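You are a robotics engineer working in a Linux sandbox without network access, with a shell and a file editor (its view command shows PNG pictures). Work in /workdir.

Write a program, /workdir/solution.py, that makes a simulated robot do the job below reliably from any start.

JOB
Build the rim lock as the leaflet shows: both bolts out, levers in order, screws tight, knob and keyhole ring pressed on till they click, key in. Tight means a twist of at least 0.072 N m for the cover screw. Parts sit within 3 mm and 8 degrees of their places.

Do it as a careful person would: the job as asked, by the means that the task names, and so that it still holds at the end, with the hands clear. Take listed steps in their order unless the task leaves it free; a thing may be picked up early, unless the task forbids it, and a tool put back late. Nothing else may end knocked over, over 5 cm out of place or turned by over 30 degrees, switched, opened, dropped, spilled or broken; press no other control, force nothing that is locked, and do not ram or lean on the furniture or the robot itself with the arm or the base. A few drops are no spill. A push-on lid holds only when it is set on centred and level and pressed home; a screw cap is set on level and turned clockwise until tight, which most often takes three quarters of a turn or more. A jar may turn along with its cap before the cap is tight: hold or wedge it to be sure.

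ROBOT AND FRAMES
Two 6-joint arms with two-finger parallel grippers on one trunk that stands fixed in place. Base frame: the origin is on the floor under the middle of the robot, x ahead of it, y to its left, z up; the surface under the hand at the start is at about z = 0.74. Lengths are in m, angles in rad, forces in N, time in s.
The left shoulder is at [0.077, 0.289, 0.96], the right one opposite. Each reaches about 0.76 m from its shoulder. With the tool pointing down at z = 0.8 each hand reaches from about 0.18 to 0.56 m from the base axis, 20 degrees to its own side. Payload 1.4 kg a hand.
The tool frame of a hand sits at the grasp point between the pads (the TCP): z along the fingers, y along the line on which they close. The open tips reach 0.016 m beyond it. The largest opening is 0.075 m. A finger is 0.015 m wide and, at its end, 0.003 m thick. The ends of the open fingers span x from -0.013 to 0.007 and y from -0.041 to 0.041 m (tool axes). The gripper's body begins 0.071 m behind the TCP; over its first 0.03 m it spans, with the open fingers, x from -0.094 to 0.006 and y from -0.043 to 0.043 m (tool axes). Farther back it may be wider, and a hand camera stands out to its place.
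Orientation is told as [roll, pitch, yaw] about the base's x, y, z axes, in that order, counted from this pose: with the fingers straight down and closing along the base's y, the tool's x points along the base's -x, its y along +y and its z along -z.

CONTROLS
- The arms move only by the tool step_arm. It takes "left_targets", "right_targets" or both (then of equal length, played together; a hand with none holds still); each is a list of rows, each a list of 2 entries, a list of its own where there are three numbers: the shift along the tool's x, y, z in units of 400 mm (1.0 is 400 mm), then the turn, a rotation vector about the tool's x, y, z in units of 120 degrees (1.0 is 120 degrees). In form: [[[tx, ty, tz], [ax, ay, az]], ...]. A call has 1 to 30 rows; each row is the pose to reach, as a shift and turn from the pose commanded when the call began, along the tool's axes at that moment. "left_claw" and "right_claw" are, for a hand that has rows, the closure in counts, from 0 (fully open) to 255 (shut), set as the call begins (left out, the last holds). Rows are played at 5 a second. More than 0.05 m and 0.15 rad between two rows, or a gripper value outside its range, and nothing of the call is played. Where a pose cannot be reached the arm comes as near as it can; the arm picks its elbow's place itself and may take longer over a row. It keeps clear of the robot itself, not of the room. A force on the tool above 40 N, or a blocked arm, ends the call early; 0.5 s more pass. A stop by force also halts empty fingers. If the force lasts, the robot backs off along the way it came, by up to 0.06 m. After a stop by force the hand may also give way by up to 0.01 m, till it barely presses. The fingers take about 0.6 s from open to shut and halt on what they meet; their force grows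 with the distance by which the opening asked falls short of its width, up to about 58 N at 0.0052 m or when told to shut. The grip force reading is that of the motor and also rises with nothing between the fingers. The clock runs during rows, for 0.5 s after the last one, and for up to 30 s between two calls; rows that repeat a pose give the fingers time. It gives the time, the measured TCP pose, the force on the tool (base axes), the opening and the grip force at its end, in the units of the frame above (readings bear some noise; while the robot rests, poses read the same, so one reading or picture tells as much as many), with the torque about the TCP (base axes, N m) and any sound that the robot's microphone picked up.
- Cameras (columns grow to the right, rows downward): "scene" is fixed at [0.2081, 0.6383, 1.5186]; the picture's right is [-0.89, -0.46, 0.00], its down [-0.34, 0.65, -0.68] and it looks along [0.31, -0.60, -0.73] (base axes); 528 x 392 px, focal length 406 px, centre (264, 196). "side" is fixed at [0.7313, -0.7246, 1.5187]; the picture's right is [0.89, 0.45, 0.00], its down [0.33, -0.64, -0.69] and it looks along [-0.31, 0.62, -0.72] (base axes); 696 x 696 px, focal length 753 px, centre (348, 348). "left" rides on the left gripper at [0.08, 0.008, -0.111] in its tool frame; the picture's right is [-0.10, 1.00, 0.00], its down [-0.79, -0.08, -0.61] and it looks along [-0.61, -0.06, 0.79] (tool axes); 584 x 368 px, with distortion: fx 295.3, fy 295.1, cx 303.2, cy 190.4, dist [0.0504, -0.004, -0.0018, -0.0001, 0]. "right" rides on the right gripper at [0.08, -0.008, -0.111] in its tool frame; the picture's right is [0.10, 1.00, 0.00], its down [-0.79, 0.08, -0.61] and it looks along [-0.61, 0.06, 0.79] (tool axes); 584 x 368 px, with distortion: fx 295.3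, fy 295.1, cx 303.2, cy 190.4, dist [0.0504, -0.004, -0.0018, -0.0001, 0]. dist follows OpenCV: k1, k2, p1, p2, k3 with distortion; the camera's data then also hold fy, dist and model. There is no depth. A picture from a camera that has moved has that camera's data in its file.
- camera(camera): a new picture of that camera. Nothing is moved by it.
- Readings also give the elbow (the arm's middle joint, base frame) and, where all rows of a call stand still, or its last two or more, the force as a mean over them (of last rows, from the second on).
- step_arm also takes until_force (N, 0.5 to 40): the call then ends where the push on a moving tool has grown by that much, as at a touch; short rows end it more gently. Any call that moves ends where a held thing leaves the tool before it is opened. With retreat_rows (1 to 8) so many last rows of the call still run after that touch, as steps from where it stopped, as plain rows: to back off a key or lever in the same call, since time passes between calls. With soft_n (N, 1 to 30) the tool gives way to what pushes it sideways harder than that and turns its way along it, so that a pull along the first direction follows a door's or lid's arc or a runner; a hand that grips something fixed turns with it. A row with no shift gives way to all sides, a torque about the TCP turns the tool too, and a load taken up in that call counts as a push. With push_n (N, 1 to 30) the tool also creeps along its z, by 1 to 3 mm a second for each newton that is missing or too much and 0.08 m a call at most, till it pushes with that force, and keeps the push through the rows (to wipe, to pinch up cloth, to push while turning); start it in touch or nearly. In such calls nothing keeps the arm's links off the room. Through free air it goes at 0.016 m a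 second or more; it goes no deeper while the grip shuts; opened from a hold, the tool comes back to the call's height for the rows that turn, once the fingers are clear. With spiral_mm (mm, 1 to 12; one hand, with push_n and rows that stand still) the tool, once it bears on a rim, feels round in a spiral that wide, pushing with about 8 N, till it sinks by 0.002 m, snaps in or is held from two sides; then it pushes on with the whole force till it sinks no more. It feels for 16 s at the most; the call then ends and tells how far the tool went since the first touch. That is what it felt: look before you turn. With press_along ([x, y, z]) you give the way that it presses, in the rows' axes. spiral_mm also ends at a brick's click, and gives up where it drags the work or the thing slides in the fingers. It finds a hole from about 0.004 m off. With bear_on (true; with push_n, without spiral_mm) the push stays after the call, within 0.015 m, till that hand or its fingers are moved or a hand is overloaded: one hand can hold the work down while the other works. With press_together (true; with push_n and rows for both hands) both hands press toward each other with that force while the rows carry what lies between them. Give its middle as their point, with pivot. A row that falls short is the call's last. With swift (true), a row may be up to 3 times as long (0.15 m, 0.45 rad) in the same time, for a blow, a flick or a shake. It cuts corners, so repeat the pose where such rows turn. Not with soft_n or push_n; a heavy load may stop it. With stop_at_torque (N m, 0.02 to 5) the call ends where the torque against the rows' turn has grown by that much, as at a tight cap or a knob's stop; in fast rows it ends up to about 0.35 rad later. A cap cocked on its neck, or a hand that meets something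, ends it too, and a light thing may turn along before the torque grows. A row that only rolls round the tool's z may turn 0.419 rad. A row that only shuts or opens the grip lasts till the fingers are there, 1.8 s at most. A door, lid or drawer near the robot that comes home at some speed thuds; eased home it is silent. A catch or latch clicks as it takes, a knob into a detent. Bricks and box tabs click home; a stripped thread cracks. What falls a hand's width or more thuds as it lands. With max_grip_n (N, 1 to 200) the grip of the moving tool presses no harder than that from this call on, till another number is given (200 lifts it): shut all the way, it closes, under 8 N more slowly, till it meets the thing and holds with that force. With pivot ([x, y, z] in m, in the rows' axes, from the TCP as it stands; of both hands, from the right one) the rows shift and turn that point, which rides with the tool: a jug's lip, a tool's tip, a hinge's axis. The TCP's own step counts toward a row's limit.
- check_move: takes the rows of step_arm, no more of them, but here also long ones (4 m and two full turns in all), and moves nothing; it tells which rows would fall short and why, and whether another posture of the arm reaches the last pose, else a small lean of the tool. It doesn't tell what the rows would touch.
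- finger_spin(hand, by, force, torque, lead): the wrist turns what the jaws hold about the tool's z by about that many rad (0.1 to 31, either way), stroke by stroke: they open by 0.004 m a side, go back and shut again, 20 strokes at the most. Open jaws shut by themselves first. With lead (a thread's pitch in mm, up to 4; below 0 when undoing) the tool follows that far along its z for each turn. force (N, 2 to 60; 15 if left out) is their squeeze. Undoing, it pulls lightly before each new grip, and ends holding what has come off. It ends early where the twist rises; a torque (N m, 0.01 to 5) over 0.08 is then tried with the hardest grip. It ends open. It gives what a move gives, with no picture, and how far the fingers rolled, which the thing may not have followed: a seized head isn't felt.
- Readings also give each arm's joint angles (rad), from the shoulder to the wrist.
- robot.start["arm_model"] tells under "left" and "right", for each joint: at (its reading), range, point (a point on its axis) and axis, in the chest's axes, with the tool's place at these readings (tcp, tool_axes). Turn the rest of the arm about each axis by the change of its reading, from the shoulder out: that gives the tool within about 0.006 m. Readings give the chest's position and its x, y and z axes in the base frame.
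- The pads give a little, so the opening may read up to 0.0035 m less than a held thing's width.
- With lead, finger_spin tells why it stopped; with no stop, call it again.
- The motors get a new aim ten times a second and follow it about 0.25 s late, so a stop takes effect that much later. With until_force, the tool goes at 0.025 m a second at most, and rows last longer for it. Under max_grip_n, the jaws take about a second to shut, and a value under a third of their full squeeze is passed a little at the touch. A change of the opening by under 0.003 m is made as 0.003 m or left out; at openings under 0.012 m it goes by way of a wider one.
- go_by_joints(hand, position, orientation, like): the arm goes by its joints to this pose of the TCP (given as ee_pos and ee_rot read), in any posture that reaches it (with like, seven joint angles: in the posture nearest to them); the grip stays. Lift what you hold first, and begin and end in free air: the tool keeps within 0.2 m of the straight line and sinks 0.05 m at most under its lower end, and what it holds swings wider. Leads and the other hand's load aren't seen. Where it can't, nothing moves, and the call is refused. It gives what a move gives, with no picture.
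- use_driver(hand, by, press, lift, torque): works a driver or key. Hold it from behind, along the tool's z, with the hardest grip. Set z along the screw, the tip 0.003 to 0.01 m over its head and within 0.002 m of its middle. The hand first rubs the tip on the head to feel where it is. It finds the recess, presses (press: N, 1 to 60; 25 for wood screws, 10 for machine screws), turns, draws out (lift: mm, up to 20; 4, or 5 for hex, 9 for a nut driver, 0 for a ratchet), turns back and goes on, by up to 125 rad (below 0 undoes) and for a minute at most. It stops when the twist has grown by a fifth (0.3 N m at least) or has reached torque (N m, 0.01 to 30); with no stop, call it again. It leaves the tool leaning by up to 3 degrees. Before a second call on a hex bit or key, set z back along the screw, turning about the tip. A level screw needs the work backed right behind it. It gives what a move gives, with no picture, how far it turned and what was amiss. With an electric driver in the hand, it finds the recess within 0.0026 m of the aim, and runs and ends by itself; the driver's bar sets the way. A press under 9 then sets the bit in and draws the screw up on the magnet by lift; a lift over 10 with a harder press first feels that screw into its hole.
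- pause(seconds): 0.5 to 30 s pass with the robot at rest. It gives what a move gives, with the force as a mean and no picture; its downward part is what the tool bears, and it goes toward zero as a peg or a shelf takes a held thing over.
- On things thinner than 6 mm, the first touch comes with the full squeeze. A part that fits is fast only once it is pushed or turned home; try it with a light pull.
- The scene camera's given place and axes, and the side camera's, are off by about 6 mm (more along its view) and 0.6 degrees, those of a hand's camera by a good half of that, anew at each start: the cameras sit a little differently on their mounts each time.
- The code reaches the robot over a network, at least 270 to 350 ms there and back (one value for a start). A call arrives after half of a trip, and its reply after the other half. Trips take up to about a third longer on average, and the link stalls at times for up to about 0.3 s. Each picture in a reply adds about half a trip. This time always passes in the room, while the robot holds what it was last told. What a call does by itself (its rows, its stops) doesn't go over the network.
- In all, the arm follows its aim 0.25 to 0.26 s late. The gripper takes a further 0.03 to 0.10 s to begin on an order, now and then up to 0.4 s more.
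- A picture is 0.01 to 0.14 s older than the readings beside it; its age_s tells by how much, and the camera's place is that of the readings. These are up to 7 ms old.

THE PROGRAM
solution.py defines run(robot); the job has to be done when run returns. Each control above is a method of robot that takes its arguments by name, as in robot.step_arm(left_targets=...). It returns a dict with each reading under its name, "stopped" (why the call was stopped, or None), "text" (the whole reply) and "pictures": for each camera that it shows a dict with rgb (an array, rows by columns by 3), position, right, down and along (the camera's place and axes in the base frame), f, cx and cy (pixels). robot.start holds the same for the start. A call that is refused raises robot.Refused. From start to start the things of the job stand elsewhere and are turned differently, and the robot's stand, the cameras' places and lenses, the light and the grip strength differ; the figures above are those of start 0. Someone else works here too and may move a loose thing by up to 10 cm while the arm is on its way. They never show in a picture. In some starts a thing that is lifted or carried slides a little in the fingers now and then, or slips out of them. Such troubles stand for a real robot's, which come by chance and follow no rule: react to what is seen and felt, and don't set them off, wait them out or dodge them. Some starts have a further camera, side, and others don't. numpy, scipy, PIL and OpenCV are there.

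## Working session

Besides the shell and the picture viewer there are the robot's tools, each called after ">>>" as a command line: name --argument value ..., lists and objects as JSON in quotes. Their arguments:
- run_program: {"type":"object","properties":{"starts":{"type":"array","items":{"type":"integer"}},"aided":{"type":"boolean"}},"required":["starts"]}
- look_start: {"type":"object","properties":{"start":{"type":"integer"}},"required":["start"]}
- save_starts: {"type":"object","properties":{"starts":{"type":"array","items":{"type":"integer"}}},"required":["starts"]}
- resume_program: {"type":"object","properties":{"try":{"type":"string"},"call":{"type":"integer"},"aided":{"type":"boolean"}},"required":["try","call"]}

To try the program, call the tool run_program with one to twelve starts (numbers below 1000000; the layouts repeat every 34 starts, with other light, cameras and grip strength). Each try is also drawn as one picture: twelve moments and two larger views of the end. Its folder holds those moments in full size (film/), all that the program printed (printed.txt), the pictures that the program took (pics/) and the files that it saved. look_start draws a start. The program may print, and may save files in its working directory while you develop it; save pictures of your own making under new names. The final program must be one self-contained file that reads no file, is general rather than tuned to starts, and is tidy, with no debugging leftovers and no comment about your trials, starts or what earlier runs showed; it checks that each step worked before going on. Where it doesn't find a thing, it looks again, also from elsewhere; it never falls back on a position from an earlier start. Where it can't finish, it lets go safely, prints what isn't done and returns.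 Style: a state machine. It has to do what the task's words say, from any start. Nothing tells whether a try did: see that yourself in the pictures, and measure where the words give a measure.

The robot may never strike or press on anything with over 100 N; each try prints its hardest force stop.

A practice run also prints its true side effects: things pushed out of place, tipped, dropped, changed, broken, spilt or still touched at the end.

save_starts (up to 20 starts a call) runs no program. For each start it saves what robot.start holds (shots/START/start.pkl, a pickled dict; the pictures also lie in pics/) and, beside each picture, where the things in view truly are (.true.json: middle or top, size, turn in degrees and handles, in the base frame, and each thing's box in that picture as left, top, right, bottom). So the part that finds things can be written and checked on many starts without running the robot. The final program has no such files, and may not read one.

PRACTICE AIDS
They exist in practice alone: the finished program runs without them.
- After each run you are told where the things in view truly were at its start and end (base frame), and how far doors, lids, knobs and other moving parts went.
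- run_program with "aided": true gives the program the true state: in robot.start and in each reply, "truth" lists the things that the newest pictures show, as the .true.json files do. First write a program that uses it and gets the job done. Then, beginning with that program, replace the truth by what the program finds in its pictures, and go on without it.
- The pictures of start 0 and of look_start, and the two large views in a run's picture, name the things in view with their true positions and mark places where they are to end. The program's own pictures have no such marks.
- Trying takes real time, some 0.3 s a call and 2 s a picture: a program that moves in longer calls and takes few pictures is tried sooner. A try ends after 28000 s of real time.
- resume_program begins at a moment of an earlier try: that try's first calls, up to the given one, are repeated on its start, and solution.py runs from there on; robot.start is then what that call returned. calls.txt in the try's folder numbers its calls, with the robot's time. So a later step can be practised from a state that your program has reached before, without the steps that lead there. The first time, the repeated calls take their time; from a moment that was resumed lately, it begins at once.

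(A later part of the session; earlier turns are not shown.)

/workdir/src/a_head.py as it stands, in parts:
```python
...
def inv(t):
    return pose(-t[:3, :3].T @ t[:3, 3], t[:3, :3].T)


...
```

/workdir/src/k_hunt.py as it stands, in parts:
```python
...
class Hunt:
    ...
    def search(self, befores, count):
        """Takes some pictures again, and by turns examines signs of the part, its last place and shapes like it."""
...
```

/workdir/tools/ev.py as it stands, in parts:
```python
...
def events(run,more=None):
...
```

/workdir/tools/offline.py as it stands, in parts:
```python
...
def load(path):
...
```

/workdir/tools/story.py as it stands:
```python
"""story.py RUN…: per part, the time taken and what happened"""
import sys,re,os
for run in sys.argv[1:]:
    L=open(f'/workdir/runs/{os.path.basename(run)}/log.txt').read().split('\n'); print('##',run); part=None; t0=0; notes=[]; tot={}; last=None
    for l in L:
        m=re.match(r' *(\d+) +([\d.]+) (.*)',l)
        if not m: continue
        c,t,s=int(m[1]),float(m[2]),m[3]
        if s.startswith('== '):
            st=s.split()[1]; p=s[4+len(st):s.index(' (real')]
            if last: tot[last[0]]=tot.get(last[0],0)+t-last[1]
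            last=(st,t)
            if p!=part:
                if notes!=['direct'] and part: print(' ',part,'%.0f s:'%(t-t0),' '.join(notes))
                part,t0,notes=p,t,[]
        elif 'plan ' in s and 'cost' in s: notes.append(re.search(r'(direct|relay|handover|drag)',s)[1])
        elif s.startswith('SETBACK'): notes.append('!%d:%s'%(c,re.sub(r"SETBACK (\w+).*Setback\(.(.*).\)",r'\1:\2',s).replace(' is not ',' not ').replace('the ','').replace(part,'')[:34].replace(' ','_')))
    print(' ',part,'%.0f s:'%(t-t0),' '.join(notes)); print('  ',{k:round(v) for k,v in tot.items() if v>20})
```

View /tmp/a.png

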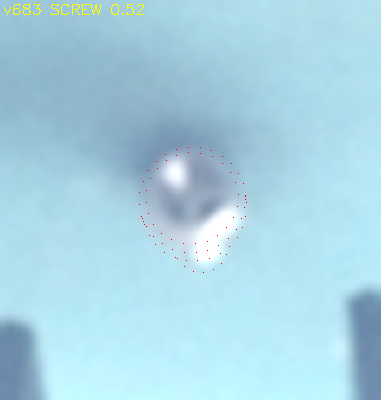

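```bash
cd /workdir && export OMP_NUM_THREADS=1; python3 tools/story.py runs/054_start1{46,47,48,49,50,51,52,53,54,55,56} | grep -v "^   {" | cut -c1-330; cat src/k_hold.py src/d_wfit.py
```

```text
## runs/054_start146
  None 435 s: 
  green lever 136 s: relay direct
  first screw 1024 s: drag drag relay direct
  key 153 s: handover
  None 11 s: 
## runs/054_start147
  None 512 s: 
  green lever 149 s: relay direct
  first screw 524 s: relay direct
  key 135 s: handover
  None 5 s: 
## runs/054_start148
  None 622 s: 
  green lever 121 s: relay direct
  first screw 528 s: direct !602:fit:stopped_in_row_11_(right_hand) relay direct
  second screw 914 s: relay direct !826:screw_down:_not_in_its_hole direct !875:fit:_not_in_fingers_as_it_should_b relay direct
  spindle 164 s: relay direct
  rose 172 s: direct !1176:pick:_not_where_it_was direct !1229:check:_not_seen_in_its_place
  keyhole ring 245 s: direct !1290:press_home:_did_not_click direct
  knob 173 s: relay direct
  key 382 s: handover !1477:hand_over:_not_in_fingers_as_it_sh !1483:set_down:stopped_in_row_5_(right_h drag handover
  None 12 s: 
## runs/054_start149
  None 585 s: 
  red lever 131 s: relay direct
  green lever 177 s: relay !335:pick:fingers_missed_ direct
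  latch 166 s: relay direct
  spring 146 s: direct !566:pick:_not_where_it_was direct
  cover 170 s: direct !619:pick:_not_where_it_was direct
  first screw 3957 s: direct !688:pick:fingers_missed_ direct !710:pick:fingers_missed_ direct !732:pick:fingers_missed_ direct !756:pick:fingers_missed_ direct !778:pick:fingers_missed_ direct !1007:pick:fingers_missed_ direct !1029:pick:fingers_missed_ direct !1255:pick:fingers_missed_ !1434:find:left_hand_fell_short_of_a_pos 
## runs/054_start150
  None 464 s: 
  deadbolt 154 s: relay direct
  first screw 391 s: relay direct
  key 147 s: handover
  None 11 s: 
## runs/054_start151
  None 465 s: 
  cover 181 s: direct !509:pick:_not_in_fingers_as_it_should_ direct
  first screw 1752 s: direct !822:screw_down:_would_not_tighten !980:screw_down:something_is_in_way_of_
  second screw 500 s: direct !1211:screw_down:_not_in_its_hole
  spindle 287 s: direct !1323:fit:_would_not_go_in direct
  rose 501 s: direct !1403:fit:a_pose_is_out_of_left_arm's_re direct !1460:fit:_would_not_go_in direct
  key 155 s: handover
  None 12 s: 
## runs/054_start152
  None 566 s: 
  first screw 579 s: relay direct !632:pick:_not_in_fingers_as_it_should_ direct
  second screw 528 s: relay !814:pick:_not_in_fingers_as_it_should_ direct
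  knob 345 s: direct !1159:fit:_would_not_go_in direct
  key 144 s: handover
  None 11 s: 
## runs/054_start153
  None 523 s: 
  deadbolt 137 s: relay direct
  spring 738 s: direct !507:check:_not_seen_in_its_place
  cover 0 s: 
  spring 552 s: 
  first screw 606 s: relay direct !1022:pick:_not_in_fingers_as_it_should_ direct !1067:screw_down:_not_in_its_hole direct
  second screw 456 s: direct !1237:screw_down:_not_in_its_hole
  keyhole ring 226 s: direct !1484:press_home:_did_not_click direct
  key 150 s: handover
  None 5 s: 
## runs/054_start154
  None 596 s: 
  green lever 290 s: relay !310:pick:fingers_missed_ direct !364:check:_not_seen_in_its_place direct
  latch 151 s: direct !495:pick:_not_where_it_was direct
  spring 272 s: direct !637:fit:_would_not_go_in direct
  first screw 416 s: relay direct
  second screw 491 s: relay direct
  spindle 223 s: relay handover
  knob 183 s: relay direct
  key 267 s: handover !1333:hand_over:fingers_missed_ handover
  None 6 s: 
## runs/054_start155
  None 472 s: 
  follower 154 s: direct !406:pick:_not_where_it_was direct
  second screw 524 s: relay direct
  spindle 235 s: direct !863:fit:_sits_badly_in_fingers handover
  key 363 s: handover !1126:hand_over:left_hand_fell_short_of_ handover
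  None 11 s: 
## runs/054_start156
  None 526 s: 
  latch 149 s: relay direct
  first screw 601 s: relay direct
  second screw 389 s: relay direct
  key 184 s: drag handover
  None 11 s: 


# ---------------------------------------------------------------- a part in a hand

def track(match, guess, frame, doubt, *searches, toll=0.0):
    """Score and pose of a thing that most likely lies at the guess, but may have moved within some ranges.

    A move has to improve the score by `toll` for each mm.
    """
    spreads = (1.5, 1, 0.7, 0.7)
    near = match.refine(guess, frame, doubt, spreads)
    best = match.score(near), near
    bar = 1.15 * best[0] + 0.03
    for ranges in searches:
        far = match.refine(match.search(guess, frame, *ranges), frame, 3 * doubt, spreads)
        score, way = match.score(far), np.linalg.norm(apply(far - near, match.shape.skin), axis=1).max()
        if score - toll * way > bar:
            best, bar = (score, far), score - toll * way
    return best


class Hold:
    """A part between the fingers of one hand."""
    SPOTS = np.dstack(np.meshgrid(steps(4, 0.25), steps(4, 0.25)))
    SWINGS, BEARING, TURNING = (2.0, 3.5, 5.0, 5.0), 0.4, 1.15

    def __init__(self, bench, arm, part, grip, where):
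        """Shuts the fingers on a part that is at `where`."""
        self.bench, self.arm, self.part, self.grip = bench, arm, part, grip
        off = inv(arm.tool) @ where @ grip.tool
        self.in_hand = self.seat = pose(off[:3, 3] * (1, 0, 1), rot(rotvec(off[:3, :3]) * Y)) @ inv(grip.tool)
        self.slip, arm.clicked, part.fast = pose(), False, False
        self.centre_search((0, 0))
        if grip.width < 13:
            arm.set_opening(0, 3)
        arm.set_opening(0)

    def bear(self):
        self.arm.load, self.arm.weight = apply(self.in_hand, self.part.shape.some(200)), self.part.weight

    @property
    def where(self):
        return self.arm.tool @ self.in_hand

    @property
    def firm(self):
        return max(0.85 * self.grip.width - 4.3, 0.6) < self.arm.opening < self.grip.width + 2

    def tool_for(self, where):
        return where @ inv(self.in_hand)

    def inspect(self, view):
        """Measures how the part sits in the fingers, starting both from how it was taken and from where it slipped to."""
        tool, where = self.arm.tool, self.arm.tool @ self.seat
        up = (where[:3, :3] @ self.part.home[2, :3]) if self.grip.final else Z
        frame = pose(apply(tool, Z * 10), np.c_[unit(np.cross(tool[:3, 1], up)), tool[:3, 1],
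                                                unit(np.cross(np.cross(tool[:3, 1], up), tool[:3, 1]))])
        large = self.part.shape.radius > 20
        slips = [(steps(6, 1), steps(1, 1), steps(6, 2), [0], steps(12, 2), steps(2, 2)),
                 (steps(2, 1), steps(1, 1), steps(2, 2), [0], steps(6, 2), steps(20, 1))] if large else []
        match, doubt = self.bench.match([view], self.part, where), sigmas((0.7, 0.4, 0.6), (0.7, 1.5, 1.5))
        score, where = max(track(match, tool @ self.slip @ self.seat, frame, doubt, *slips, toll=0.006),
                           track(match, where, frame, doubt), key=lambda fit: fit[0])
        self.in_hand = inv(tool) @ where
        shift, angle = self.part.apart(self.slip @ self.seat, self.in_hand)
        if large and (shift > 1.5 or angle > 2.5):
            self.slip = self.in_hand @ inv(self.seat)
        self.part.where = None
        self.bear()
        return score

    def seen_from(self, view):
        """Measures how the part sits in the fingers from the other hand's picture, and tells its pose in that picture."""
        guess, fingers = self.arm.tool, hand_shapes(self.arm.opening)[:2]
        match = Match([view], Group((self.part.shape, self.in_hand), *fingers))
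        frame = pose(apply(guess, TIPS), view.camera[:3, :3])
        tool = match.search(guess, frame, steps(9, 1), steps(9, 1), steps(6, 3) + 3, [0], [0], steps(2, 2))
        tool = match.refine(tool, frame, sigmas(2, 1))
        sight = unit(apply(tool, TIPS) - view.eye)
        tool = shifted(tool, sight * (sight @ twist_between(tool, guess, TIPS)[:3]))    # the motors tell the distance better
        match = Match([view], self.part.shape, [(shape, tool @ where) for shape, where in fingers])
        _, where = track(match, tool @ self.in_hand, tool @ pose(10 * Z), sigmas((1, 0.5, 1), (0.5, 2, 1)),
                         (steps(4, 1), [0], steps(4, 1), [0], steps(10, 1), [0]), toll=0.006)
        self.in_hand = self.seat = inv(tool) @ where
        self.slip = pose()
        return where

    # ---- feeling it into its place

    def offset(self, home):
        return apply(self.where, self.part.tip) - apply(home, self.part.tip)

    def centre_search(self, spot):
        """Sets how likely the way in is to lie at each of the spots."""
        self.belief = 1 / (1 + ((self.SPOTS - spot) ** 2).sum(-1) / 4) ** 2

    def stir(self, home, spot, heights, swings, forces):
        """Circles about a spot at some heights, twisting a little and bearing down, and tells where the part ends up."""
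        part, arm, phases = self.part, self.arm, self.TURNING * np.arange(len(heights))
        tip = apply(home, part.tip)
        span = np.linalg.norm((apply(home, part.shape.skin) - tip)[:, :2], axis=1).max()
        twist = 0 if part.is_round(home) else min(0.8 / span, 0.09) / 4
        tools = [self.tool_for(nudged(home, np.r_[spot + swing * np.array([np.cos(phase), np.sin(phase)]),
                                                  height, 0, 0, twist * swing * np.sin(0.7 * phase)], tip))
                 for height, swing, phase in zip(heights, swings, phases)]
        arm.rock(arm.aims_for([arm.tool, *tools], np.r_[0, forces], apply(self.in_hand, part.tip)))
        return self.offset(home)

    def tap(self, home, spot, rim, swing):
        """Comes down on a rim, and slides over it in a widening spiral with a light load."""
        rows = np.arange(28)
        return self.stir(home, spot, rim + np.interp(rows, (0, 2, 20, 27), (3, -1, -1, -2.5)),
                         np.interp(rows, (1, 18, 21, 27), (0, swing, swing, 0)),
                         np.interp(rows, (0, 2, 20, 27), (0, self.BEARING, self.BEARING, 1)))

    def push(self, home, start):
        rows = np.arange(10)
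        return self.stir(home, start[:2], np.interp(rows, (-1, 4), (start[2], max(start[2] - 6, self.part.drop))),
                         np.interp(rows, (-1, 3, 9), (0, 1.5, 0)), np.interp(rows, (2, 8), (0, 1)))

    def feel_in(self, home):
        """Works the part down as far as it goes, trying again beside where it is held up, and tells whether it is in."""
        part, height = self.part, self.part.entry
        for swing in self.SWINGS:
            spot = self.SPOTS.reshape(-1, 2)[ndimage.gaussian_filter(self.belief, 2).argmax()]
            at = self.tap(home, spot, height, swing)
            if height - at[2] > 4:
                self.centre_search(np.clip(0.7 * at[:2], -1.5, 1.5))
            while height - at[2] > 1.5 and at[2] > part.drop + 0.5:
                height, at = at[2], self.push(home, at)
            if np.hypot(*at[:2]) > 6.5:    # the hand has skidded, and may have turned the part in the fingers
                return False
            if (height := at[2]) < part.enough:
                return True
            self.belief *= 1 - 0.6 * np.exp(-((self.SPOTS - spot) ** 2).sum(-1) / swing) * (swing > 2)
        return height < part.proud

    def line_up(self, home):
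        """Shifts a bolt, which is free to slide in its place, till it stands out as far as it should."""
        for _ in range(5):
            if abs(short := 0.4 - self.offset(home) @ home[:3, 0]) < 0.7:
                break
            goal = shifted(self.arm.tool, short * home[:3, 0] - Z)
            self.arm.ease(*glide(shifted(goal, 5 * Z), goal, 2.0, True), force=0.5)

    def let_go(self, way):
        """Opens the fingers as far as there is room, and takes them away."""
        arm = self.arm
        self.part.where, self.part.fast = self.where, arm.clicked
        arm.play([arm.reading] * 2)
        arm.set_opening(roomiest_opening(arm.tool, self.grip.width, RELEASE, self.bench.others(self.part)))
        arm.unload()
        arm.move(shifted(arm.tool, way), 8.0)

def twist_about(frame, twist):
    """The motion, in the base frame, of a twist given in the axes of `frame`."""
    return frame @ pose(twist[:3], rot(twist[3:])) @ inv(frame)


def pixel_motion(view, points, frame):
    """How the points' pixels move with each of the six parts of a twist."""
    axes = frame[:3, :3].T
    moves = [*axes, *np.cross(axes[:, None], points - frame[:3, 3])]
    uv = view.project(points)
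    return np.stack([(view.project(points + 1e-3 * move) - uv) * 1e3 for move in moves], -1)


class Match:
    """Lays a shape's edges over those in some pictures."""

    def __init__(self, views, shape, others=(), cue="shade"):
        self.views, self.shape, self.others, self.cue = views, shape, others, cue
        self.covariance = None

    def _edges(self, where, most):
        """For each picture, up to `most` of the visible edge pieces in the shape's own frame."""
        for view in self.views:
            points, tangents = view.visible_edges(self.shape, where, self.others, most)
            if len(points) > 5:
                yield view, points, tangents

    def search(self, guess, frame, *ranges):
        """The best of the poses on a grid of twists (six ranges, in mm and degrees) about `frame`."""
        twists = np.array(list(itertools.product(*ranges))) * sigmas(1, 1)
        total = -1e-4 * np.linalg.norm(twists, axis=1)
        for view, points, tangents in self._edges(guess, 500):
            points, tangents = apply(guess, points), tangents @ guess[:3, :3].T
            uv, normals, lengths = view.outline(points, tangents)
            motion = pixel_motion(view, points, frame).reshape(-1, 6)
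            for chunk in np.array_split(np.arange(len(twists)), len(twists) // 2000 + 1):
                moved = uv + (twists[chunk] @ motion.T).reshape(len(chunk), -1, 2)
                contrast = view.contrast(moved, normals, self.cue, coarse=True)
                total[chunk] += (contrast / (contrast + 2)) @ np.minimum(lengths, 1.5)
        return twist_about(frame, twists[total.argmax()]) @ guess

    def refine(self, guess, frame, doubt, spreads=(2.5, 1.5, 1, 0.7, 0.7)):
        """Least-squares pose near the guess; `doubt` holds the guess's spread in the axes of `frame`."""
        twist, where = np.zeros(6), guess
        for step, spread in enumerate(spreads):
            if step in (0, len(spreads) - 2):
                edges = list(self._edges(where, 2500))
            normal, pull = np.diag(doubt ** -2.0), -twist / doubt ** 2
            for view, points, tangents in edges:
                points = apply(where, points)
                uv, normals, lengths = view.outline(points, tangents @ where[:3, :3].T)
                offsets, trust = view.edge_offsets(uv, normals, spread, self.cue)
                rows = np.einsum("nik,ni->nk", pixel_motion(view, points, frame), normals)
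                weights = trust * np.minimum(lengths, 1.5) / (2 + spread ** 2)
                normal += (rows.T * weights) @ rows
                pull += rows.T @ (weights * offsets)
            twist += np.linalg.solve(normal, pull * (1.5 if step < len(spreads) - 1 else 1))
            where = twist_about(frame, twist) @ guess
        axes = np.kron(np.eye(2), frame[:3, :3])
        self.covariance = axes @ np.linalg.inv(normal) @ axes.T
        return where

    def ribbing(self, view, where):
        """A factor for how plainly a picture shows the coils of a spring; 1 if it cannot tell."""
        if self.shape is not SPRING or np.linalg.norm(view.eye - where[:3, 3]) > 280:
            return 1.0
        points = apply(where, [(x, 0, z) for x in (-2, 0, 2) for z in steps(9, 0.5)])
        uv, normals, _ = view.outline(points, where[:3, 2])
        contrast = view.contrast(uv, normals[:, ::-1] * (1, -1), "shade")[view.sees(points, self.others)]
        return (np.sum(0.3 + 2.5 * contrast / (contrast + 3)) + 10) / (len(contrast) + 10)

    def score(self, where):
        """The share, from 0 to 1, of the shape's visible edges that the pictures bear out."""
        found, expected = 0.0, 15.0
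        for view, points, tangents in self._edges(where, 1500):
            uv, normals, lengths = view.outline(apply(where, points), tangents @ where[:3, :3].T)
            found += view.edge_offsets(uv, normals, 0.7, self.cue)[1] @ np.minimum(lengths, 1.5) * self.ribbing(view, where)
            expected += np.minimum(lengths, 1.5).sum()
        return found / expected
```

```bash
cd /workdir && cat src/k_screw.py; awk '/== fit first screw/{f=1} /== choose second screw/{f=0} f' runs/054_start151/log.txt | grep -v "force \[\|opening\|  ease\|travel" | sed 's/(real.*//' | cut -c1-190 | head -130
```

```text
# ---------------------------------------------------------------- turning a screw with the fingers

class Spinner:
    """One hand, upright over a screw that stands in its hole."""
    YAWS = np.arange(360, -360, -7.5)
    PITCH, TIGHT = 0.7, 0.1
    OPEN, SHUT = 19.0, 6.5

    def __init__(self, bench, screw):
        self.bench, self.screw = bench, screw
        self.home = bench.case.where @ screw.home
        self.arm = bench.use(max(bench.arms, key=lambda arm: len(self.sweep(arm))))
        self.yaws = self.sweep(self.arm)
        if len(self.yaws) < 8:
            raise Setback(f"no hand can turn the {screw.name}")

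    def tools(self, yaws):
        """Poses with the fingertips round the head, just above the cover."""
        return np.array([pose(apply(self.home, Z * 31), turn(Z, yaw) @ HAND_DOWN) for yaw in yaws])

    def sweep(self, arm):
        """The longest clockwise run of yaws that an arm can go through."""
        tools = self.tools(self.YAWS)
        runs, count = ndimage.label(np.minimum(arm.leeway(tools), arm.leeway(moved(tools, 18 * Z))) > 3)
        return max((self.YAWS[runs == k + 1] for k in range(count)), key=len, default=[])

    def measure(self):
        """Looks at the screw, and tells how far it stands above its seat."""
        self.arm.set_opening(self.OPEN)
        self.arm.travel(shifted(self.tools(self.yaws)[0], 14 * Z))
        view = self.arm.look()
        self.home = self.bench.sight_lock(view) @ self.screw.home
        guess = shifted(self.home, Z * (self.screw.where - self.home)[2, 3])
        score, self.screw.where = track(Match([view], SCREW, self.bench.others(self.screw)), guess, self.home,
                                        sigmas((0.4, 0.4, 2), (3, 3, 0.1)), ([0], [0], steps(8, 1), [0], [0], [0]))
        height = (self.screw.where - self.home)[2, 3]
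        if score < 0.28 or height < -2.5:
            raise Setback(f"the {self.screw.name} is not in its hole")
        return height

    def run_down(self, depth):
        """Turns the screw in, stroke by stroke, by about that depth or till it grows stiff."""
        arm, tools = self.arm, self.tools(self.yaws)
        aims = arm.aims_for(tools)
        arm.land(tools[0], Z, 10)
        start = arm.aim
        for _ in range(int(depth / self.PITCH * len(self.YAWS) / 2 / len(aims)) + 1):
            start = shifted(start, 0.7 * twist_between(arm.tool, tools[0], TIPS)[:3])
            arm.set_opening(self.SHUT)
            gripped = arm.opening > self.SHUT + 0.3
            stiff = gripped and not arm.try_play(aims, stop_at_torque=self.TIGHT + 0.04)
            arm.set_opening(self.OPEN)
            if stiff or not gripped:
                break
            arm.play([shifted(aim, 4 * Z) for aim in (*aims[::-3], start, start)], swift=True)
            arm.play([shifted(start, 2 * Z), start])
        arm.move(shifted(arm.tool, 14 * Z))

    def tighten(self):
        """Turns on with the wrist's own feel for the twist, and tells whether that rose to the full torque at once."""
        arm = self.arm
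        arm.land(self.tools(self.yaws)[0], Z, 10)
        arm.take(arm.robot.finger_spin(hand=arm.side, by=2.0, force=20, torque=self.TIGHT, lead=self.PITCH))
        rolled = re.search(r"fingers rolled: (-?[\d.]+)", arm.reply["text"])
        tight = "rose to the torque" in arm.reply["text"] and bool(rolled) and abs(float(rolled[1])) < 0.8
        arm.lose_aim()
        arm.move(shifted(arm.tool, 16 * Z))
        return tight
 582 1510.4 == fit first screw 
 586 1522.2    track v[586] SCREW score 0.56 moved [-0.2 1.0 0.1][1.2 0.2 0.1]
 586 1522.2    track v[586] SCREW score 0.56 moved [-0.2 1.0 0.1][1.2 0.2 0.1]
 586 1522.2    track v[586] COVER score 0.67 moved [2.6 -0.8 -0.0][0.0 -0.4 -0.2]
 589 1526.8    track v[589] SCREW score 0.52 moved [-0.1 0.7 0.1][-1.5 0.0 0.0]
 589 1526.8    track v[589] SCREW score 0.52 moved [-0.1 0.7 0.1][-1.5 0.0 0.0]
 589 1526.8    track v[589] COVER score 0.66 moved [2.5 -0.0 -0.0][0.1 -0.4 -0.0]
 590 1533.9      tap [0.0 0.0] rim 14.0 swing 2.0 -> [-0.3 0.1 10.7]
 591 1536.7      push -> [-0.0 1.0 10.4]
 592 1543.2      tap [0.0 0.0] rim 10.4 swing 3.5 -> [0.5 0.2 7.2]
 593 1546.1      push -> [0.7 -0.3 6.7]
 593 1546.1     FEEL first screw True calls 4 [0.7 -0.3 6.7][0.1 -0.3 0.1]
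 596 1551.2 == fasten first screw 
 596 1551.2 == screw_down first screw 
 602 1573.5    track v[602] COVER score 0.67 moved [1.0 1.7 0.4][-0.1 -0.5 -0.1]
 602 1573.5    track v[602] SCREW score 0.46 moved [-0.3 0.0 -1.3][-0.2 -1.5 -0.0]
 603 1577.4     landed in 1 [0.2 0.7 0.1][0.2 0.2 0.0]
 644 1682.1    track v[644] COVER score 0.68 moved [1.8 0.6 0.3][-0.1 -0.4 -0.3]
 644 1682.1    track v[644] SCREW score 0.48 moved [-0.1 -0.0 -3.6][0.7 -1.4 0.0]
 645 1686.0     landed in 1 [-1.3 0.2 -0.3][0.3 -0.2 0.0]
 646 1694.6    <finger_spin {'hand': 'right', 'by': 2.0, 'force': 20, 'torque': 0.1, 'lead': 0.7}> fingers rolled: 2.007 | strokes: 2 {}
 650 1707.1     landed in 3 [-0.7 -1.0 -0.1][0.1 0.3 -0.5]
 675 1766.0    track v[675] COVER score 0.67 moved [1.6 1.5 0.4][-0.0 -0.5 -0.2]
 675 1766.0    track v[675] SCREW score 0.59 moved [0.0 -0.2 -0.1][1.0 0.3 0.0]
 676 1769.8     landed in 1 [-0.3 -0.4 -0.2][0.1 0.1 -0.0]
 677 1780.9    <finger_spin {'hand': 'right', 'by': 2.0, 'force': 20, 'torque': 0.1, 'lead': 0.7}> fingers rolled: 2.007 | strokes: 2 {}
 682 1796.7     landed in 4 [-0.2 0.3 -0.2][0.3 0.8 -0.7]
 707 1865.8    track v[707] COVER score 0.67 moved [1.8 1.3 0.3][-0.1 -0.5 -0.3]
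 707 1865.8    track v[707] SCREW score 0.53 moved [0.0 -0.0 0.1][0.3 0.1 0.0]
 708 1869.6     landed in 1 [-0.1 -0.4 0.0][-0.1 0.1 -0.1]
 709 1898.0    <finger_spin {'hand': 'right', 'by': 2.0, 'force': 20, 'torque': 0.1, 'lead': 0.7}> fingers rolled: 1.082 | strokes: 2 | stopped: the twist at the wrist rose to the torque ask
 711 1905.9     landed in 1 [-0.4 -1.3 -0.2][0.2 -0.0 -0.4]
 736 1975.7    track v[736] COVER score 0.65 moved [1.4 1.8 0.4][0.0 -0.6 -0.3]
 736 1975.7    track v[736] SCREW score 0.56 moved [0.2 0.2 0.1][-0.5 1.2 -0.0]
 737 1979.6     landed in 1 [-0.6 0.2 0.3][0.0 -0.0 0.0]
 738 2033.8    <finger_spin {'hand': 'right', 'by': 2.0, 'force': 20, 'torque': 0.1, 'lead': 0.7}> fingers rolled: 0.89 | strokes: 2 | stopped: the twist at the wrist rose to the torque aske
 745 2056.1     landed in 6 [3.7 -0.5 -0.5][0.3 -1.2 -0.2]
 760 2084.7    track v[760] COVER score 0.67 moved [1.5 1.8 0.5][-0.0 -0.5 -0.3]
 760 2084.7    track v[760] SCREW score 0.61 moved [0.1 -0.1 0.3][0.5 0.5 0.0]
 761 2088.6     landed in 1 [-0.0 0.4 0.1][-0.1 0.1 -0.1]
 762 2098.6    <finger_spin {'hand': 'right', 'by': 2.0, 'force': 20, 'torque': 0.1, 'lead': 0.7}> fingers rolled: 2.007 | strokes: 2 {}
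 766 2110.9     landed in 3 [-1.4 0.6 0.0][0.4 0.6 -0.8]
 780 2157.1    <step_arm {'stop_at_torque': 0.14}> stopped in row 15 (right hand): the held thing left the tool; the commanded pose is now the measured one {}
 788 2171.1    track v[788] COVER score 0.68 moved [1.2 2.1 0.1][-0.1 -0.5 -0.3]
 788 2171.1    track v[788] SCREW score 0.57 moved [0.2 -0.3 0.1][1.5 1.2 0.0]
 789 2175.2     landed in 1 [-0.6 -0.4 0.2][0.1 0.1 0.0]
 790 2185.6    <finger_spin {'hand': 'right', 'by': 2.0, 'force': 20, 'torque': 0.1, 'lead': 0.7}> fingers rolled: 2.007 | strokes: 2 {}
 794 2198.0     landed in 3 [-1.8 -0.6 0.1][0.2 0.7 -0.9]
 819 2260.8    track v[819] COVER score 0.67 moved [1.5 1.8 0.7][-0.1 -0.6 -0.4]
 819 2260.8    track v[819] SCREW score 0.48 moved [0.2 0.2 -0.1][-0.7 1.2 -0.0]
 820 2264.7     landed in 1 [-0.6 0.1 0.5][-0.0 0.3 0.0]
 821 2287.8    <finger_spin {'hand': 'right', 'by': 2.0, 'force': 20, 'torque': 0.1, 'lead': 0.7}> fingers rolled: 2.007 | strokes: 2 {}
 822 2289.1 SETBACK screw_down first screw Setback('the first screw would not tighten')
 822 2289.1 == recover first screw 
 825 2293.6 == find first screw 
 831 2301.4    track v[831] COVER score 0.67 moved [0.7 1.2 -0.3][-0.2 -0.3 -0.3]
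 834 2309.7    track v[834] COVER score 0.63 moved [0.6 1.1 -0.1][0.2 -0.2 -0.4]
 839 2331.1    suspects [376.0 -157.8] [442.0 -249.8] [468.0 -273.8] [370.0 -97.8] [176.0 -33.8] [396.0 -177.8] last [379.8 -161.6 768.6]
 839 2331.1    EXAMINE [376.0 -157.8 752.0]
 845 2342.3    track v[842] COVER score 0.71 moved [0.2 1.1 0.5][0.1 -0.5 -0.4]
 845 2342.3    track v[845] COVER score 0.64 moved [0.4 0.8 -0.4][0.2 -0.0 -0.1]
 845 2342.3    CONVINCING first screw score 0.67 agreement 0.30
 845 2342.3    fits 0.67 0.46 0.45 0.42 0.64 0.41 0.44 0.44 0.67 0.67 0.67 views [831, 834, 839, 842, 845] -> True [('0.64', '[379.2 -163.7 768.7]', [0.07, -0.01, 1.0])]
 845 2342.3 == fasten first screw 
 845 2342.3 == screw_down first screw 
 850 2362.9    track v[850] COVER score 0.66 moved [1.6 1.8 0.4][-0.1 -0.6 -0.3]
 850 2362.9    track v[850] SCREW score 0.57 moved [0.1 -0.2 0.1][1.1 0.8 0.0]
 851 2366.8     landed in 1 [0.1 0.4 -0.4][0.2 -0.1 0.0]
 874 2438.4    track v[874] COVER score 0.69 moved [1.9 1.5 0.3][-0.1 -0.5 -0.3]
 874 2438.4    track v[874] SCREW score 0.44 moved [0.2 -0.1 -0.4][0.6 1.0 0.0]
 875 2442.3     landed in 1 [0.3 1.0 0.2][0.1 0.1 0.0]
 876 2452.1    <finger_spin {'hand': 'right', 'by': 2.0, 'force': 20, 'torque': 0.1, 'lead': 0.7}> fingers rolled: 2.007 | strokes: 2 {}
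 881 2467.9     landed in 4 [-1.1 -0.0 -0.1][0.6 0.7 -0.9]
 906 2531.0    track v[906] COVER score 0.69 moved [1.8 1.2 0.2][-0.1 -0.5 -0.3]
 906 2531.0    track v[906] SCREW score 0.57 moved [-0.0 -0.0 -0.0][0.3 0.1 0.0]
 907 2534.9     landed in 1 [-1.3 -0.9 0.2][0.1 0.1 -0.2]
 908 2583.7    <finger_spin {'hand': 'right', 'by': 2.0, 'force': 20, 'torque': 0.1, 'lead': 0.7}> fingers rolled: 1.012 | strokes: 2 | stopped: the twist at the wrist rose to the torque ask
 915 2606.3     landed in 6 [2.9 0.7 -0.3][0.0 -1.1 0.1]
 940 2671.0    track v[940] COVER score 0.68 moved [2.1 0.7 0.3][-0.1 -0.6 -0.4]
 940 2671.0    track v[940] SCREW score 0.54 moved [0.1 0.2 -0.4][-0.7 0.6 -0.0]
 941 2674.8     landed in 1 [-0.5 -0.4 0.4][-0.1 0.1 -0.1]
 942 2685.3    <finger_spin {'hand': 'right', 'by': 2.0, 'force': 20, 'torque': 0.1, 'lead': 0.7}> fingers rolled: 2.007 | strokes: 2 {}
 946 2697.8     landed in 3 [-0.8 -0.2 -0.2][0.4 0.6 -0.4]
 971 2761.4    track v[971] COVER score 0.64 moved [1.7 1.4 0.1][0.0 -0.4 -0.2]
 971 2761.4    track v[971] SCREW score 0.55 moved [0.0 0.1 0.3][-0.4 0.2 -0.0]
 972 2765.3     landed in 1 [-0.7 -0.5 0.2][-0.1 0.1 -0.1]
 973 2785.4    <finger_spin {'hand': 'right', 'by': 2.0, 'force': 20, 'torque': 0.1, 'lead': 0.7}> fingers rolled: 0.89 | strokes: 2 | stopped: the twist at the wrist rose to the torque aske
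 980 2807.2 SETBACK screw_down first screw Setback('something is in the way of the right hand')
 980 2807.2 == recover first screw 
 983 2811.5 == find first screw 
 989 2820.7    track v[989] COVER score 0.66 moved [0.3 0.7 -0.5][-0.2 -0.1 -0.2]
 992 2828.9    track v[992] COVER score 0.63 moved [0.8 0.4 0.0][0.2 -0.2 -0.3]
 997 2850.1    suspects [442.0 -250.0] [374.0 -158.0] [466.0 -274.0] [368.0 -98.0] [402.0 -178.0] [394.0 -18.0] last [380.1 -162.1 768.3]
 997 2850.1    EXAMINE [442.0 -250.0 752.0]
1003 2862.7    CONVINCING first screw score 0.30 agreement 0.19
1003 2862.7    fits 0.31 0.28 0.27 0.19 0.27 0.30 0.14 0.14 0.31 0.29 0.14 0.14 0.29 views [989, 992, 997, 1000, 1003] -> False [('0.20', '[446.9 -251.1 744.8]', [0.72, 0.64, 0.28])]
1003 2862.7    EXAMINE [380.1 -162.1 768.3]
1009 2878.6    track v[1006] COVER score 0.66 moved [1.2 0.6 0.1][0.1 -0.2 -0.2]
1009 2878.6    track v[1009] COVER score 0.67 moved [1.3 0.4 0.2][0.1 0.1 -0.3]
1009 2878.6    CONVINCING first screw score 0.68 agreement 0.29
1009 2878.6    fits 0.47 0.38 0.68 0.40 0.40 0.47 0.42 0.41 0.46 0.68 0.68 views [989, 992, 997, 1000, 1003, 1006, 1009] -> True [('0.60', '[378.4 -164.6 768.9]', [-0.09, 0.03, 1.0])]
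1009 2878.6 == fasten first screw 
1009 2878.6 == screw_down first screw 
1014 2900.5    track v[1014] COVER score 0.68 moved [1.8 2.1 0.2][-0.1 -0.6 -0.2]
1014 2900.5    track v[1014] SCREW score 0.51 moved [0.1 -0.2 0.2][0.9 0.7 0.0]
1015 2904.4     landed in 1 [-1.4 0.3 -0.1][0.2 -0.0 0.0]
1038 2971.5    track v[1038] COVER score 0.69 moved [1.7 1.6 0.1][-0.1 -0.4 -0.2]
1038 2971.5    track v[1038] SCREW score 0.58 moved [-0.0 0.1 -0.7][-0.4 -0.6 -0.0]
1039 2975.4     landed in 1 [-0.4 -0.2 0.4][0.1 0.1 -0.1]
1040 2985.9    <finger_spin {'hand': 'right', 'by': 2.0, 'force': 20, 'torque': 0.1, 'lead': 0.7}> fingers rolled: 2.007 | strokes: 2 {}
1043 2995.1     landed in 2 [-1.2 0.2 -0.1][0.1 0.5 -0.5]
1068 3060.7    track v[1068] COVER score 0.68 moved [1.6 1.7 0.6][-0.2 -0.6 -0.3]
1068 3060.7    track v[1068] SCREW score 0.52 moved [0.1 0.1 0.6][-0.3 0.5 -0.0]
1069 3064.6     landed in 1 [-0.6 0.1 0.0][0.2 -0.0 -0.1]
1070 3079.2    <finger_spin {'hand': 'right', 'by': 2.0, 'force': 20, 'torque': 0.1, 'lead': 0.7}> fingers rolled: 0.873 | strokes: 2 | stopped: the twist at the wrist rose to the torque ask
1072 3085.4     landed in 1 [-1.2 -0.7 -0.5][0.3 -0.1 -0.3]
1097 3155.5    track v[1097] COVER score 0.69 moved [1.8 1.5 0.1][-0.1 -0.5 -0.3]
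1097 3155.5    track v[1097] SCREW score 0.56 moved [-0.0 -0.1 -0.1][0.5 0.1 0.0]
1098 3159.3     landed in 1 [-1.2 -0.4 -0.0][0.1 0.1 -0.3]
1099 3208.8    <finger_spin {'hand': 'right', 'by': 2.0, 'force': 20, 'torque': 0.1, 'lead': 0.7}> fingers rolled: 0.471 | strokes: 2 | stopped: the twist at the wrist rose to the torque ask
1100 3210.0 == check first screw 
1105 3215.9    track v[1105] COVER score 0.68 moved [0.6 0.7 -0.7][-0.3 -0.3 -0.2]
1108 3224.1    track v[1108] COVER score 0.64 moved [1.0 0.8 0.0][0.2 -0.2 -0.2]
1108 3224.1    track v[1105, 1108] SCREW score 0.73 moved [-0.1 -0.2 0.0][-0.4 -0.0 0.0]
1108 3224.1    CONVINCING first screw score 0.73 agreement 0.61
1108 3224.1 == next_part first screw 
```

```bash
cd /workdir && grep -h "heard" runs/054_*/log.txt | sed 's/.*heard/heard/' | cut -c1-90 | sort | uniq -c | sort -rn | head; python3 - <<'E'
import re,glob
for f in sorted(glob.glob('/workdir/runs/05[14]_*/log.txt')):
    out=[];part=None;z=None
    for l in open(f):
        if '== screw_down' in l:
            p=l.split('== screw_down ')[1][:3]
            if p!=part: out.append('\n      '+p); part=p
        m=re.search(r'finger_spin.*rolled: ([-\d.]+) \| strokes: (\d+)(.*)',l)
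        if m: out.append('%.2f%s'%(float(m[1]),'T' if 'rose to the torque' in m[3] else '?' if 'stopped' in m[3] else ''))
        if 'stop_at_torque' in l: out.append('s' if 'torque against' in l or 'twist' in l else 'x')
    print(f[14:27],' '.join(out).replace('\n     ',' |'))
E
grep -h "stop_at_torque" runs/054_*/log.txt | sed 's/.*> //; s/row [0-9]*//; s/[0-9.]* N m//' | cut -c1-120| sort | uniq -c; grep -h finger_spin runs/054_*/log.txt | sed 's/.*strokes: [0-9]*//' | sort | uniq -c
```

```text
     21 heard: snap {}
051_start1021  | fir 0.28T  | sec 0.21T
051_start1023 
051_start1025 
051_start1029 
051_start1032  | fir 0.47T  | sec 0.47T
051_start1038  | fir 0.63T  | sec 1.41T 0.02T
051_start1041  | fir 2.01 2.01 2.01 2.01 0.47T  | sec 2.01 0.19T
051_start1043  | fir 2.01 0.77T  | sec 0.89? 0.89? 0.02T
051_start1048 
051_start1049  | fir 0.02T  | sec 0.02T
051_start1050  | fir x 2.01 0.47T
051_start1052 
054_start146/  | fir 2.01 2.01 2.01 x 2.01 x 2.01 x 2.01 x 0.19T  | sec 0.47T
054_start147/  | fir 0.82T 0.47T  | sec 2.01 0.45T
054_start148/  | fir 0.47T  | sec 0.28T
054_start149/ 
054_start150/  | fir 0.47T  | sec x 0.02T
054_start151/  | fir 2.01 2.01 1.08T 0.89T 2.01 x 2.01 2.01 2.01 1.01T 2.01 0.89T 2.01 0.87T 0.47T  | sec 0.70T
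054_start152/  | fir 0.28T  | sec 0.87T 0.45T
054_start153/  | fir 0.19T  | sec 2.01 2.01 0.47T
054_start154/  | fir 2.01 0.47T  | sec 0.47T
054_start155/  | fir 0.28T  | sec 0.28T
054_start156/  | fir 2.01 0.98T 0.40T  | sec 0.59T
054_start157/  | fir 0.59T  | sec 2.01 x 2.01 1.15T 2.01 0.99T 1.26T 0.59T
      2 stopped in  (right hand): the held thing left the tool; the commanded pose is now the measured one {}
      5 stopped in  (right hand): the torque grew by the amount asked; the commanded pose is now the measured one {}
     22  {}
     33  | stopped: the twist at the wrist rose to the torque asked for {}
```

```bash
cd /workdir && python3 - <<'E'
import re,glob,pickle,numpy as np
for d in sorted(glob.glob('/workdir/runs/054_*')):
    ev=[]; f=open(d+'/events.pkl','rb')
    while 1:
        try: e=pickle.load(f)
        except Exception: break
        if e[0]=='fit': ev.append(e)
    H={}
    for a,b in zip(ev,ev[1:]):
        if a[3]=='COVER' and b[3]=='SCREW' and a[2]==b[2]: H[b[8]]=((np.linalg.inv(a[6])@b[6])[2,3]+14-3,b[7])
    out=[];part=None;on=False
    for l in open(d+'/log.txt'):
        if ' == ' in l: on='== screw_down' in l
        if '== screw_down' in l:
            p=l.split('== screw_down ')[1][:3]; out.append('| '+p)
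        m=re.search(r'finger_spin.*rolled: ([-\d.]+) \| strokes: (\d+)(.*)',l)
        if m: out.append('(%.2f%s)'%(float(m[1]),'T' if 'rose to the torque' in m[3] else ''))
        if on and 'SCREW score' in l and int(l.split()[0]) in H: h,s=H[int(l.split()[0])]; out.append('%.1f'%h+('!%.2f'%s if s<.35 else ''))
    print(d[-3:],' '.join(out))
E
grep -n "^RIM\|LID\b" src/c_shapes.py | head -3; grep -n "^SCREW =" -A2 src/c_shapes.py
```

```text
146 | fir 5.0 1.1 (2.01) 0.6 (2.01) 0.2 (2.01) 0.4 (2.01) 0.7 (2.01) 0.2 (2.01) 0.6 (0.19T) | sec 4.7 1.1 (0.47T)
147 | fir 4.0 -0.7 (0.82T) -2.2 (0.47T) | sec 3.9!0.35 -1.4 (2.01) -1.1 (0.45T)
148 | fir 4.4!0.29 1.2 (0.47T) | sec -2.0!0.22 | sec 5.1!0.31 3.1 1.8 (0.28T)
149 
150 | fir 4.4 -0.6 (0.47T) | sec 5.2 1.3 (0.02T)
151 | fir 2.5 -1.1 (2.01) -1.1 (2.01) -1.0 (1.08T) -0.8 (0.89T) -0.7 (2.01) -0.2 (2.01) -0.9 (2.01) | fir -0.4 -0.7 (2.01) -0.6 (1.01T) -1.1 (2.01) -0.5 (0.89T) | fir 0.0 -0.6 (2.01) -0.6 (0.87T) -0.1 (0.47T) | sec 4.3 -3.0 | sec -0.4 -0.3 (0.70T)
152 | fir 4.3!0.34 2.3 2.0 (0.28T) | sec 4.8 -1.3 (0.87T) 0.1 (0.45T)
153 | fir 4.9!0.27 | fir 4.7!0.32 1.1 (0.19T) | sec 3.2!0.25 | sec -2.0!0.30 -1.2!0.29 (2.01) 1.4!0.29 (2.01) 0.5!0.31 (0.47T)
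154 | fir 3.4 0.7 (2.01) -0.0 (0.47T) | sec 5.6 0.7 (0.47T)
155 | fir 5.1 0.8 (0.28T) | sec 5.2 2.6 2.0 (0.28T)
156 | fir 3.4 1.8!0.34 (2.01) 0.5 (0.98T) 0.9 (0.40T) | sec 4.3 -1.7 (0.59T)
157 | fir 4.6!0.28 -1.4 (0.59T) | sec 4.0!0.30 -2.2 (2.01) -1.2 (2.01) -1.2 (1.15T) -1.7 (2.01) -1.0 (0.99T) -1.2 (1.26T) -1.2!0.34 (0.59T)
7:LATCH_LINE, FLOOR, RIM, LID = -38, 12, 31, 34
80:SCREW = Shape(post(0, 0, 2.45, 0, 14), post(0, 0, 4.4, 14, 17.8, chamfer=0.6))
81-SPINDLE = Shape(box(-4, 4, -4, 4, 0, 34), post(0, 0, 3.85, 34, 54, chamfer=1))
82-ROSE = Shape(Lathe([(12.45, 0), (23, 0), (23, 2.2), (20.9, 4.9), (17, 7.2), (12.45, 7.6)]))
```

```bash
cd /workdir && awk '/== fit spring/{f=1} /== choose cover/{f=0} f' runs/054_start153/log.txt | grep -v "force \[\|opening\|  ease\|travel\|CASE score" | sed 's/(real.*//; s/fits .*views/views/' | cut -c1-190 | head -90
```

```text
 486 1230.9 == fit spring 
 490 1244.2    track v[490] SPRING score 0.52 moved [-0.2 -0.7 -0.2][0.4 0.1 -1.3]
 490 1244.2    track v[490] SPRING score 0.52 moved [-0.2 -0.7 -0.2][0.4 0.1 -1.3]
 493 1249.0    track v[493] SPRING score 0.30 moved [-0.1 -0.7 -0.2][0.3 0.0 -0.8]
 493 1249.0    track v[493] SPRING score 0.30 moved [-0.1 -0.7 -0.2][0.3 0.0 -0.8]
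 494 1256.3      tap [0.0 0.0] rim 12.5 swing 2.0 -> [-0.4 -0.2 8.0]
 495 1259.2      push -> [3.7 0.4 8.2]
 496 1265.8      tap [-0.2 -0.2] rim 8.2 swing 3.5 -> [-1.3 1.6 4.8]
 497 1268.7      push -> [-2.3 1.5 1.4]
 497 1268.7     FEEL spring True calls 4 [-2.3 1.5 1.4][-0.1 -0.1 -0.2]
 500 1273.7 == fasten spring 
 500 1273.7 == check spring 
 507 1286.5    track v[504, 507] SPRING score 0.25 moved [-0.6 2.8 -7.4][0.6 -0.2 -0.3]
 507 1286.5    CONVINCING spring score 0.25 agreement 0.85
 507 1286.5 SETBACK check spring Setback('the spring is not seen in its place')
 507 1286.5 == recover spring 
 510 1292.0 == find spring 
 520 1316.7    suspects [444.0 -106.0] [530.0 -4.0] [308.0 10.0] [748.0 128.0] last [442.0 -109.1 754.1]
 520 1316.7    EXAMINE [444.0 -106.0 752.0]
 526 1331.0    CONVINCING spring score 0.30 agreement 0.38
 526 1331.0    views [513, 516, 520, 523, 526] -> False [('0.30', '[439.7 -108.4 764.7]', [0.99, 0.04, -0.11])]
 526 1331.0    EXAMINE [530.0 -4.0 752.0]
 535 1362.5    views [513, 516, 520, 523, 526, 531, 535] -> False []
 535 1362.5    EXAMINE [308.0 10.0 752.0]
 543 1389.8    views [516, 520, 523, 526, 531, 535, 540, 543] -> False []
 543 1389.8    EXAMINE [748.0 128.0 752.0]
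 550 1412.2    views [523, 526, 531, 535, 540, 543, 547, 550] -> False []
 607 1553.8    suspects [444.0 -108.0] [528.0 -2.0] [306.0 8.0] [530.0 80.0] last [442.0 -109.1 754.1]
 607 1553.8    EXAMINE [453.5 553.1 746.1]
 614 1576.0    views [591, 594, 597, 600, 603, 607, 611, 614] -> False []
 614 1576.0    EXAMINE [715.3 36.0 745.7]
 620 1593.6    views [597, 600, 603, 607, 611, 614, 617, 620] -> False []
 620 1593.6    EXAMINE [530.0 80.0 752.0]
 626 1612.4    CONVINCING spring score 0.30 agreement -0.08
 626 1612.4    views [603, 607, 611, 614, 617, 620, 623, 626] -> False [('0.14', '[531.0 77.4 744.1]', [0.07, 1.0, 0.03])]
 691 1765.8    suspects [170.0 -118.0] [402.0 -302.0] [238.0 -164.0] [436.0 -284.0] [170.0 -250.0] [364.0 -304.0] last [442.0 -109.1 754.1]
 691 1765.8    EXAMINE [170.0 -118.0 752.0]
 700 1799.1    views [674, 677, 681, 684, 687, 691, 697, 700] -> False []
 700 1799.1    EXAMINE [442.0 -109.1 754.1]
 714 1842.2    CONVINCING spring score 0.32 agreement 0.15
 714 1842.2    views [687, 691, 697, 700, 704, 707, 711, 714] -> False [('0.28', '[444.2 -108.6 763.9]', [-0.4, 0.91, -0.06])]
 714 1842.2    EXAMINE [631.3 554.0 746.2]
 722 1874.1    views [697, 700, 704, 707, 711, 714, 718, 722] -> False []
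 722 1874.1    EXAMINE [402.0 -302.0 752.0]
 729 1898.4    views [704, 707, 711, 714, 718, 722, 726, 729] -> False []
 729 1898.4    EXAMINE [477.2 -639.6 746.0]
 736 1921.4    views [711, 714, 718, 722, 726, 729, 732, 736] -> False []
 736 1921.4    EXAMINE [238.0 -164.0 752.0]
 742 1938.3    views [718, 722, 726, 729, 732, 736, 739, 742] -> False []
 742 1938.3 == uncover spring 
 742 1938.3 == next_part cover 
 742 1938.3 == find spring 
 749 1957.6    suspects last [428.1 -398.2 751.7]
 749 1957.6    EXAMINE [428.1 -398.2 751.7]
 756 1977.1    views [746, 749, 753, 756] -> False []
 817 2134.7    suspects [444.0 -108.0] [306.0 8.0] [528.0 -2.0] [530.0 80.0] [490.0 52.0] [316.0 54.0] last [428.1 -398.2 751.7]
 817 2134.7    EXAMINE [444.0 -108.0 752.0]
 824 2158.4    CONVINCING spring score 0.23 agreement 0.40
 824 2158.4    views [801, 804, 807, 810, 813, 817, 821, 824] -> False [('0.22', '[440.6 -108.7 761.2]', [1.0, -0.08, 0.04])]
 824 2158.4    EXAMINE [454.7 553.4 746.1]
 831 2182.7    views [807, 810, 813, 817, 821, 824, 828, 831] -> False []
 831 2182.7    EXAMINE [306.0 8.0 752.0]
 839 2208.2    views [813, 817, 821, 824, 828, 831, 836, 839] -> False []
 839 2208.2    EXAMINE [715.5 36.5 745.7]
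 846 2232.0    views [821, 824, 828, 831, 836, 839, 843, 846] -> False []
 907 2378.6    suspects [296.0 -568.0] [168.0 -374.0] [168.0 -322.0] [364.0 -310.0] [170.0 -444.0] [402.0 -298.0] last [428.1 -398.2 751.7]
 907 2378.6    EXAMINE [296.0 -568.0 752.0]
 914 2402.9    views [891, 894, 897, 900, 904, 907, 911, 914] -> False []
 914 2402.9    EXAMINE [428.1 -398.2 751.7]
 920 2418.1    views [897, 900, 904, 907, 911, 914, 917, 920] -> False []
 920 2418.1    EXAMINE [791.4 -659.1 745.7]
 920 2418.1    views [897, 900, 904, 907, 911, 914, 917, 920] -> False []
 920 2418.1    EXAMINE [168.0 -374.0 752.0]
 920 2418.1    views [897, 900, 904, 907, 911, 914, 917, 920] -> False []
 920 2418.1    EXAMINE [682.4 552.0 746.0]
 927 2441.6    views [904, 907, 911, 914, 917, 920, 924, 927] -> False []
 927 2441.6    EXAMINE [168.0 -322.0 752.0]
 934 2461.3    CONVINCING spring score 0.20 agreement 0.48
 934 2461.3    views [911, 914, 917, 920, 924, 927, 931, 934] -> False [('0.12', '[167.4 -311.9 745.3]', [0.04, 1.0, 0.06])]
 942 2489.9 == next_part spring 
```

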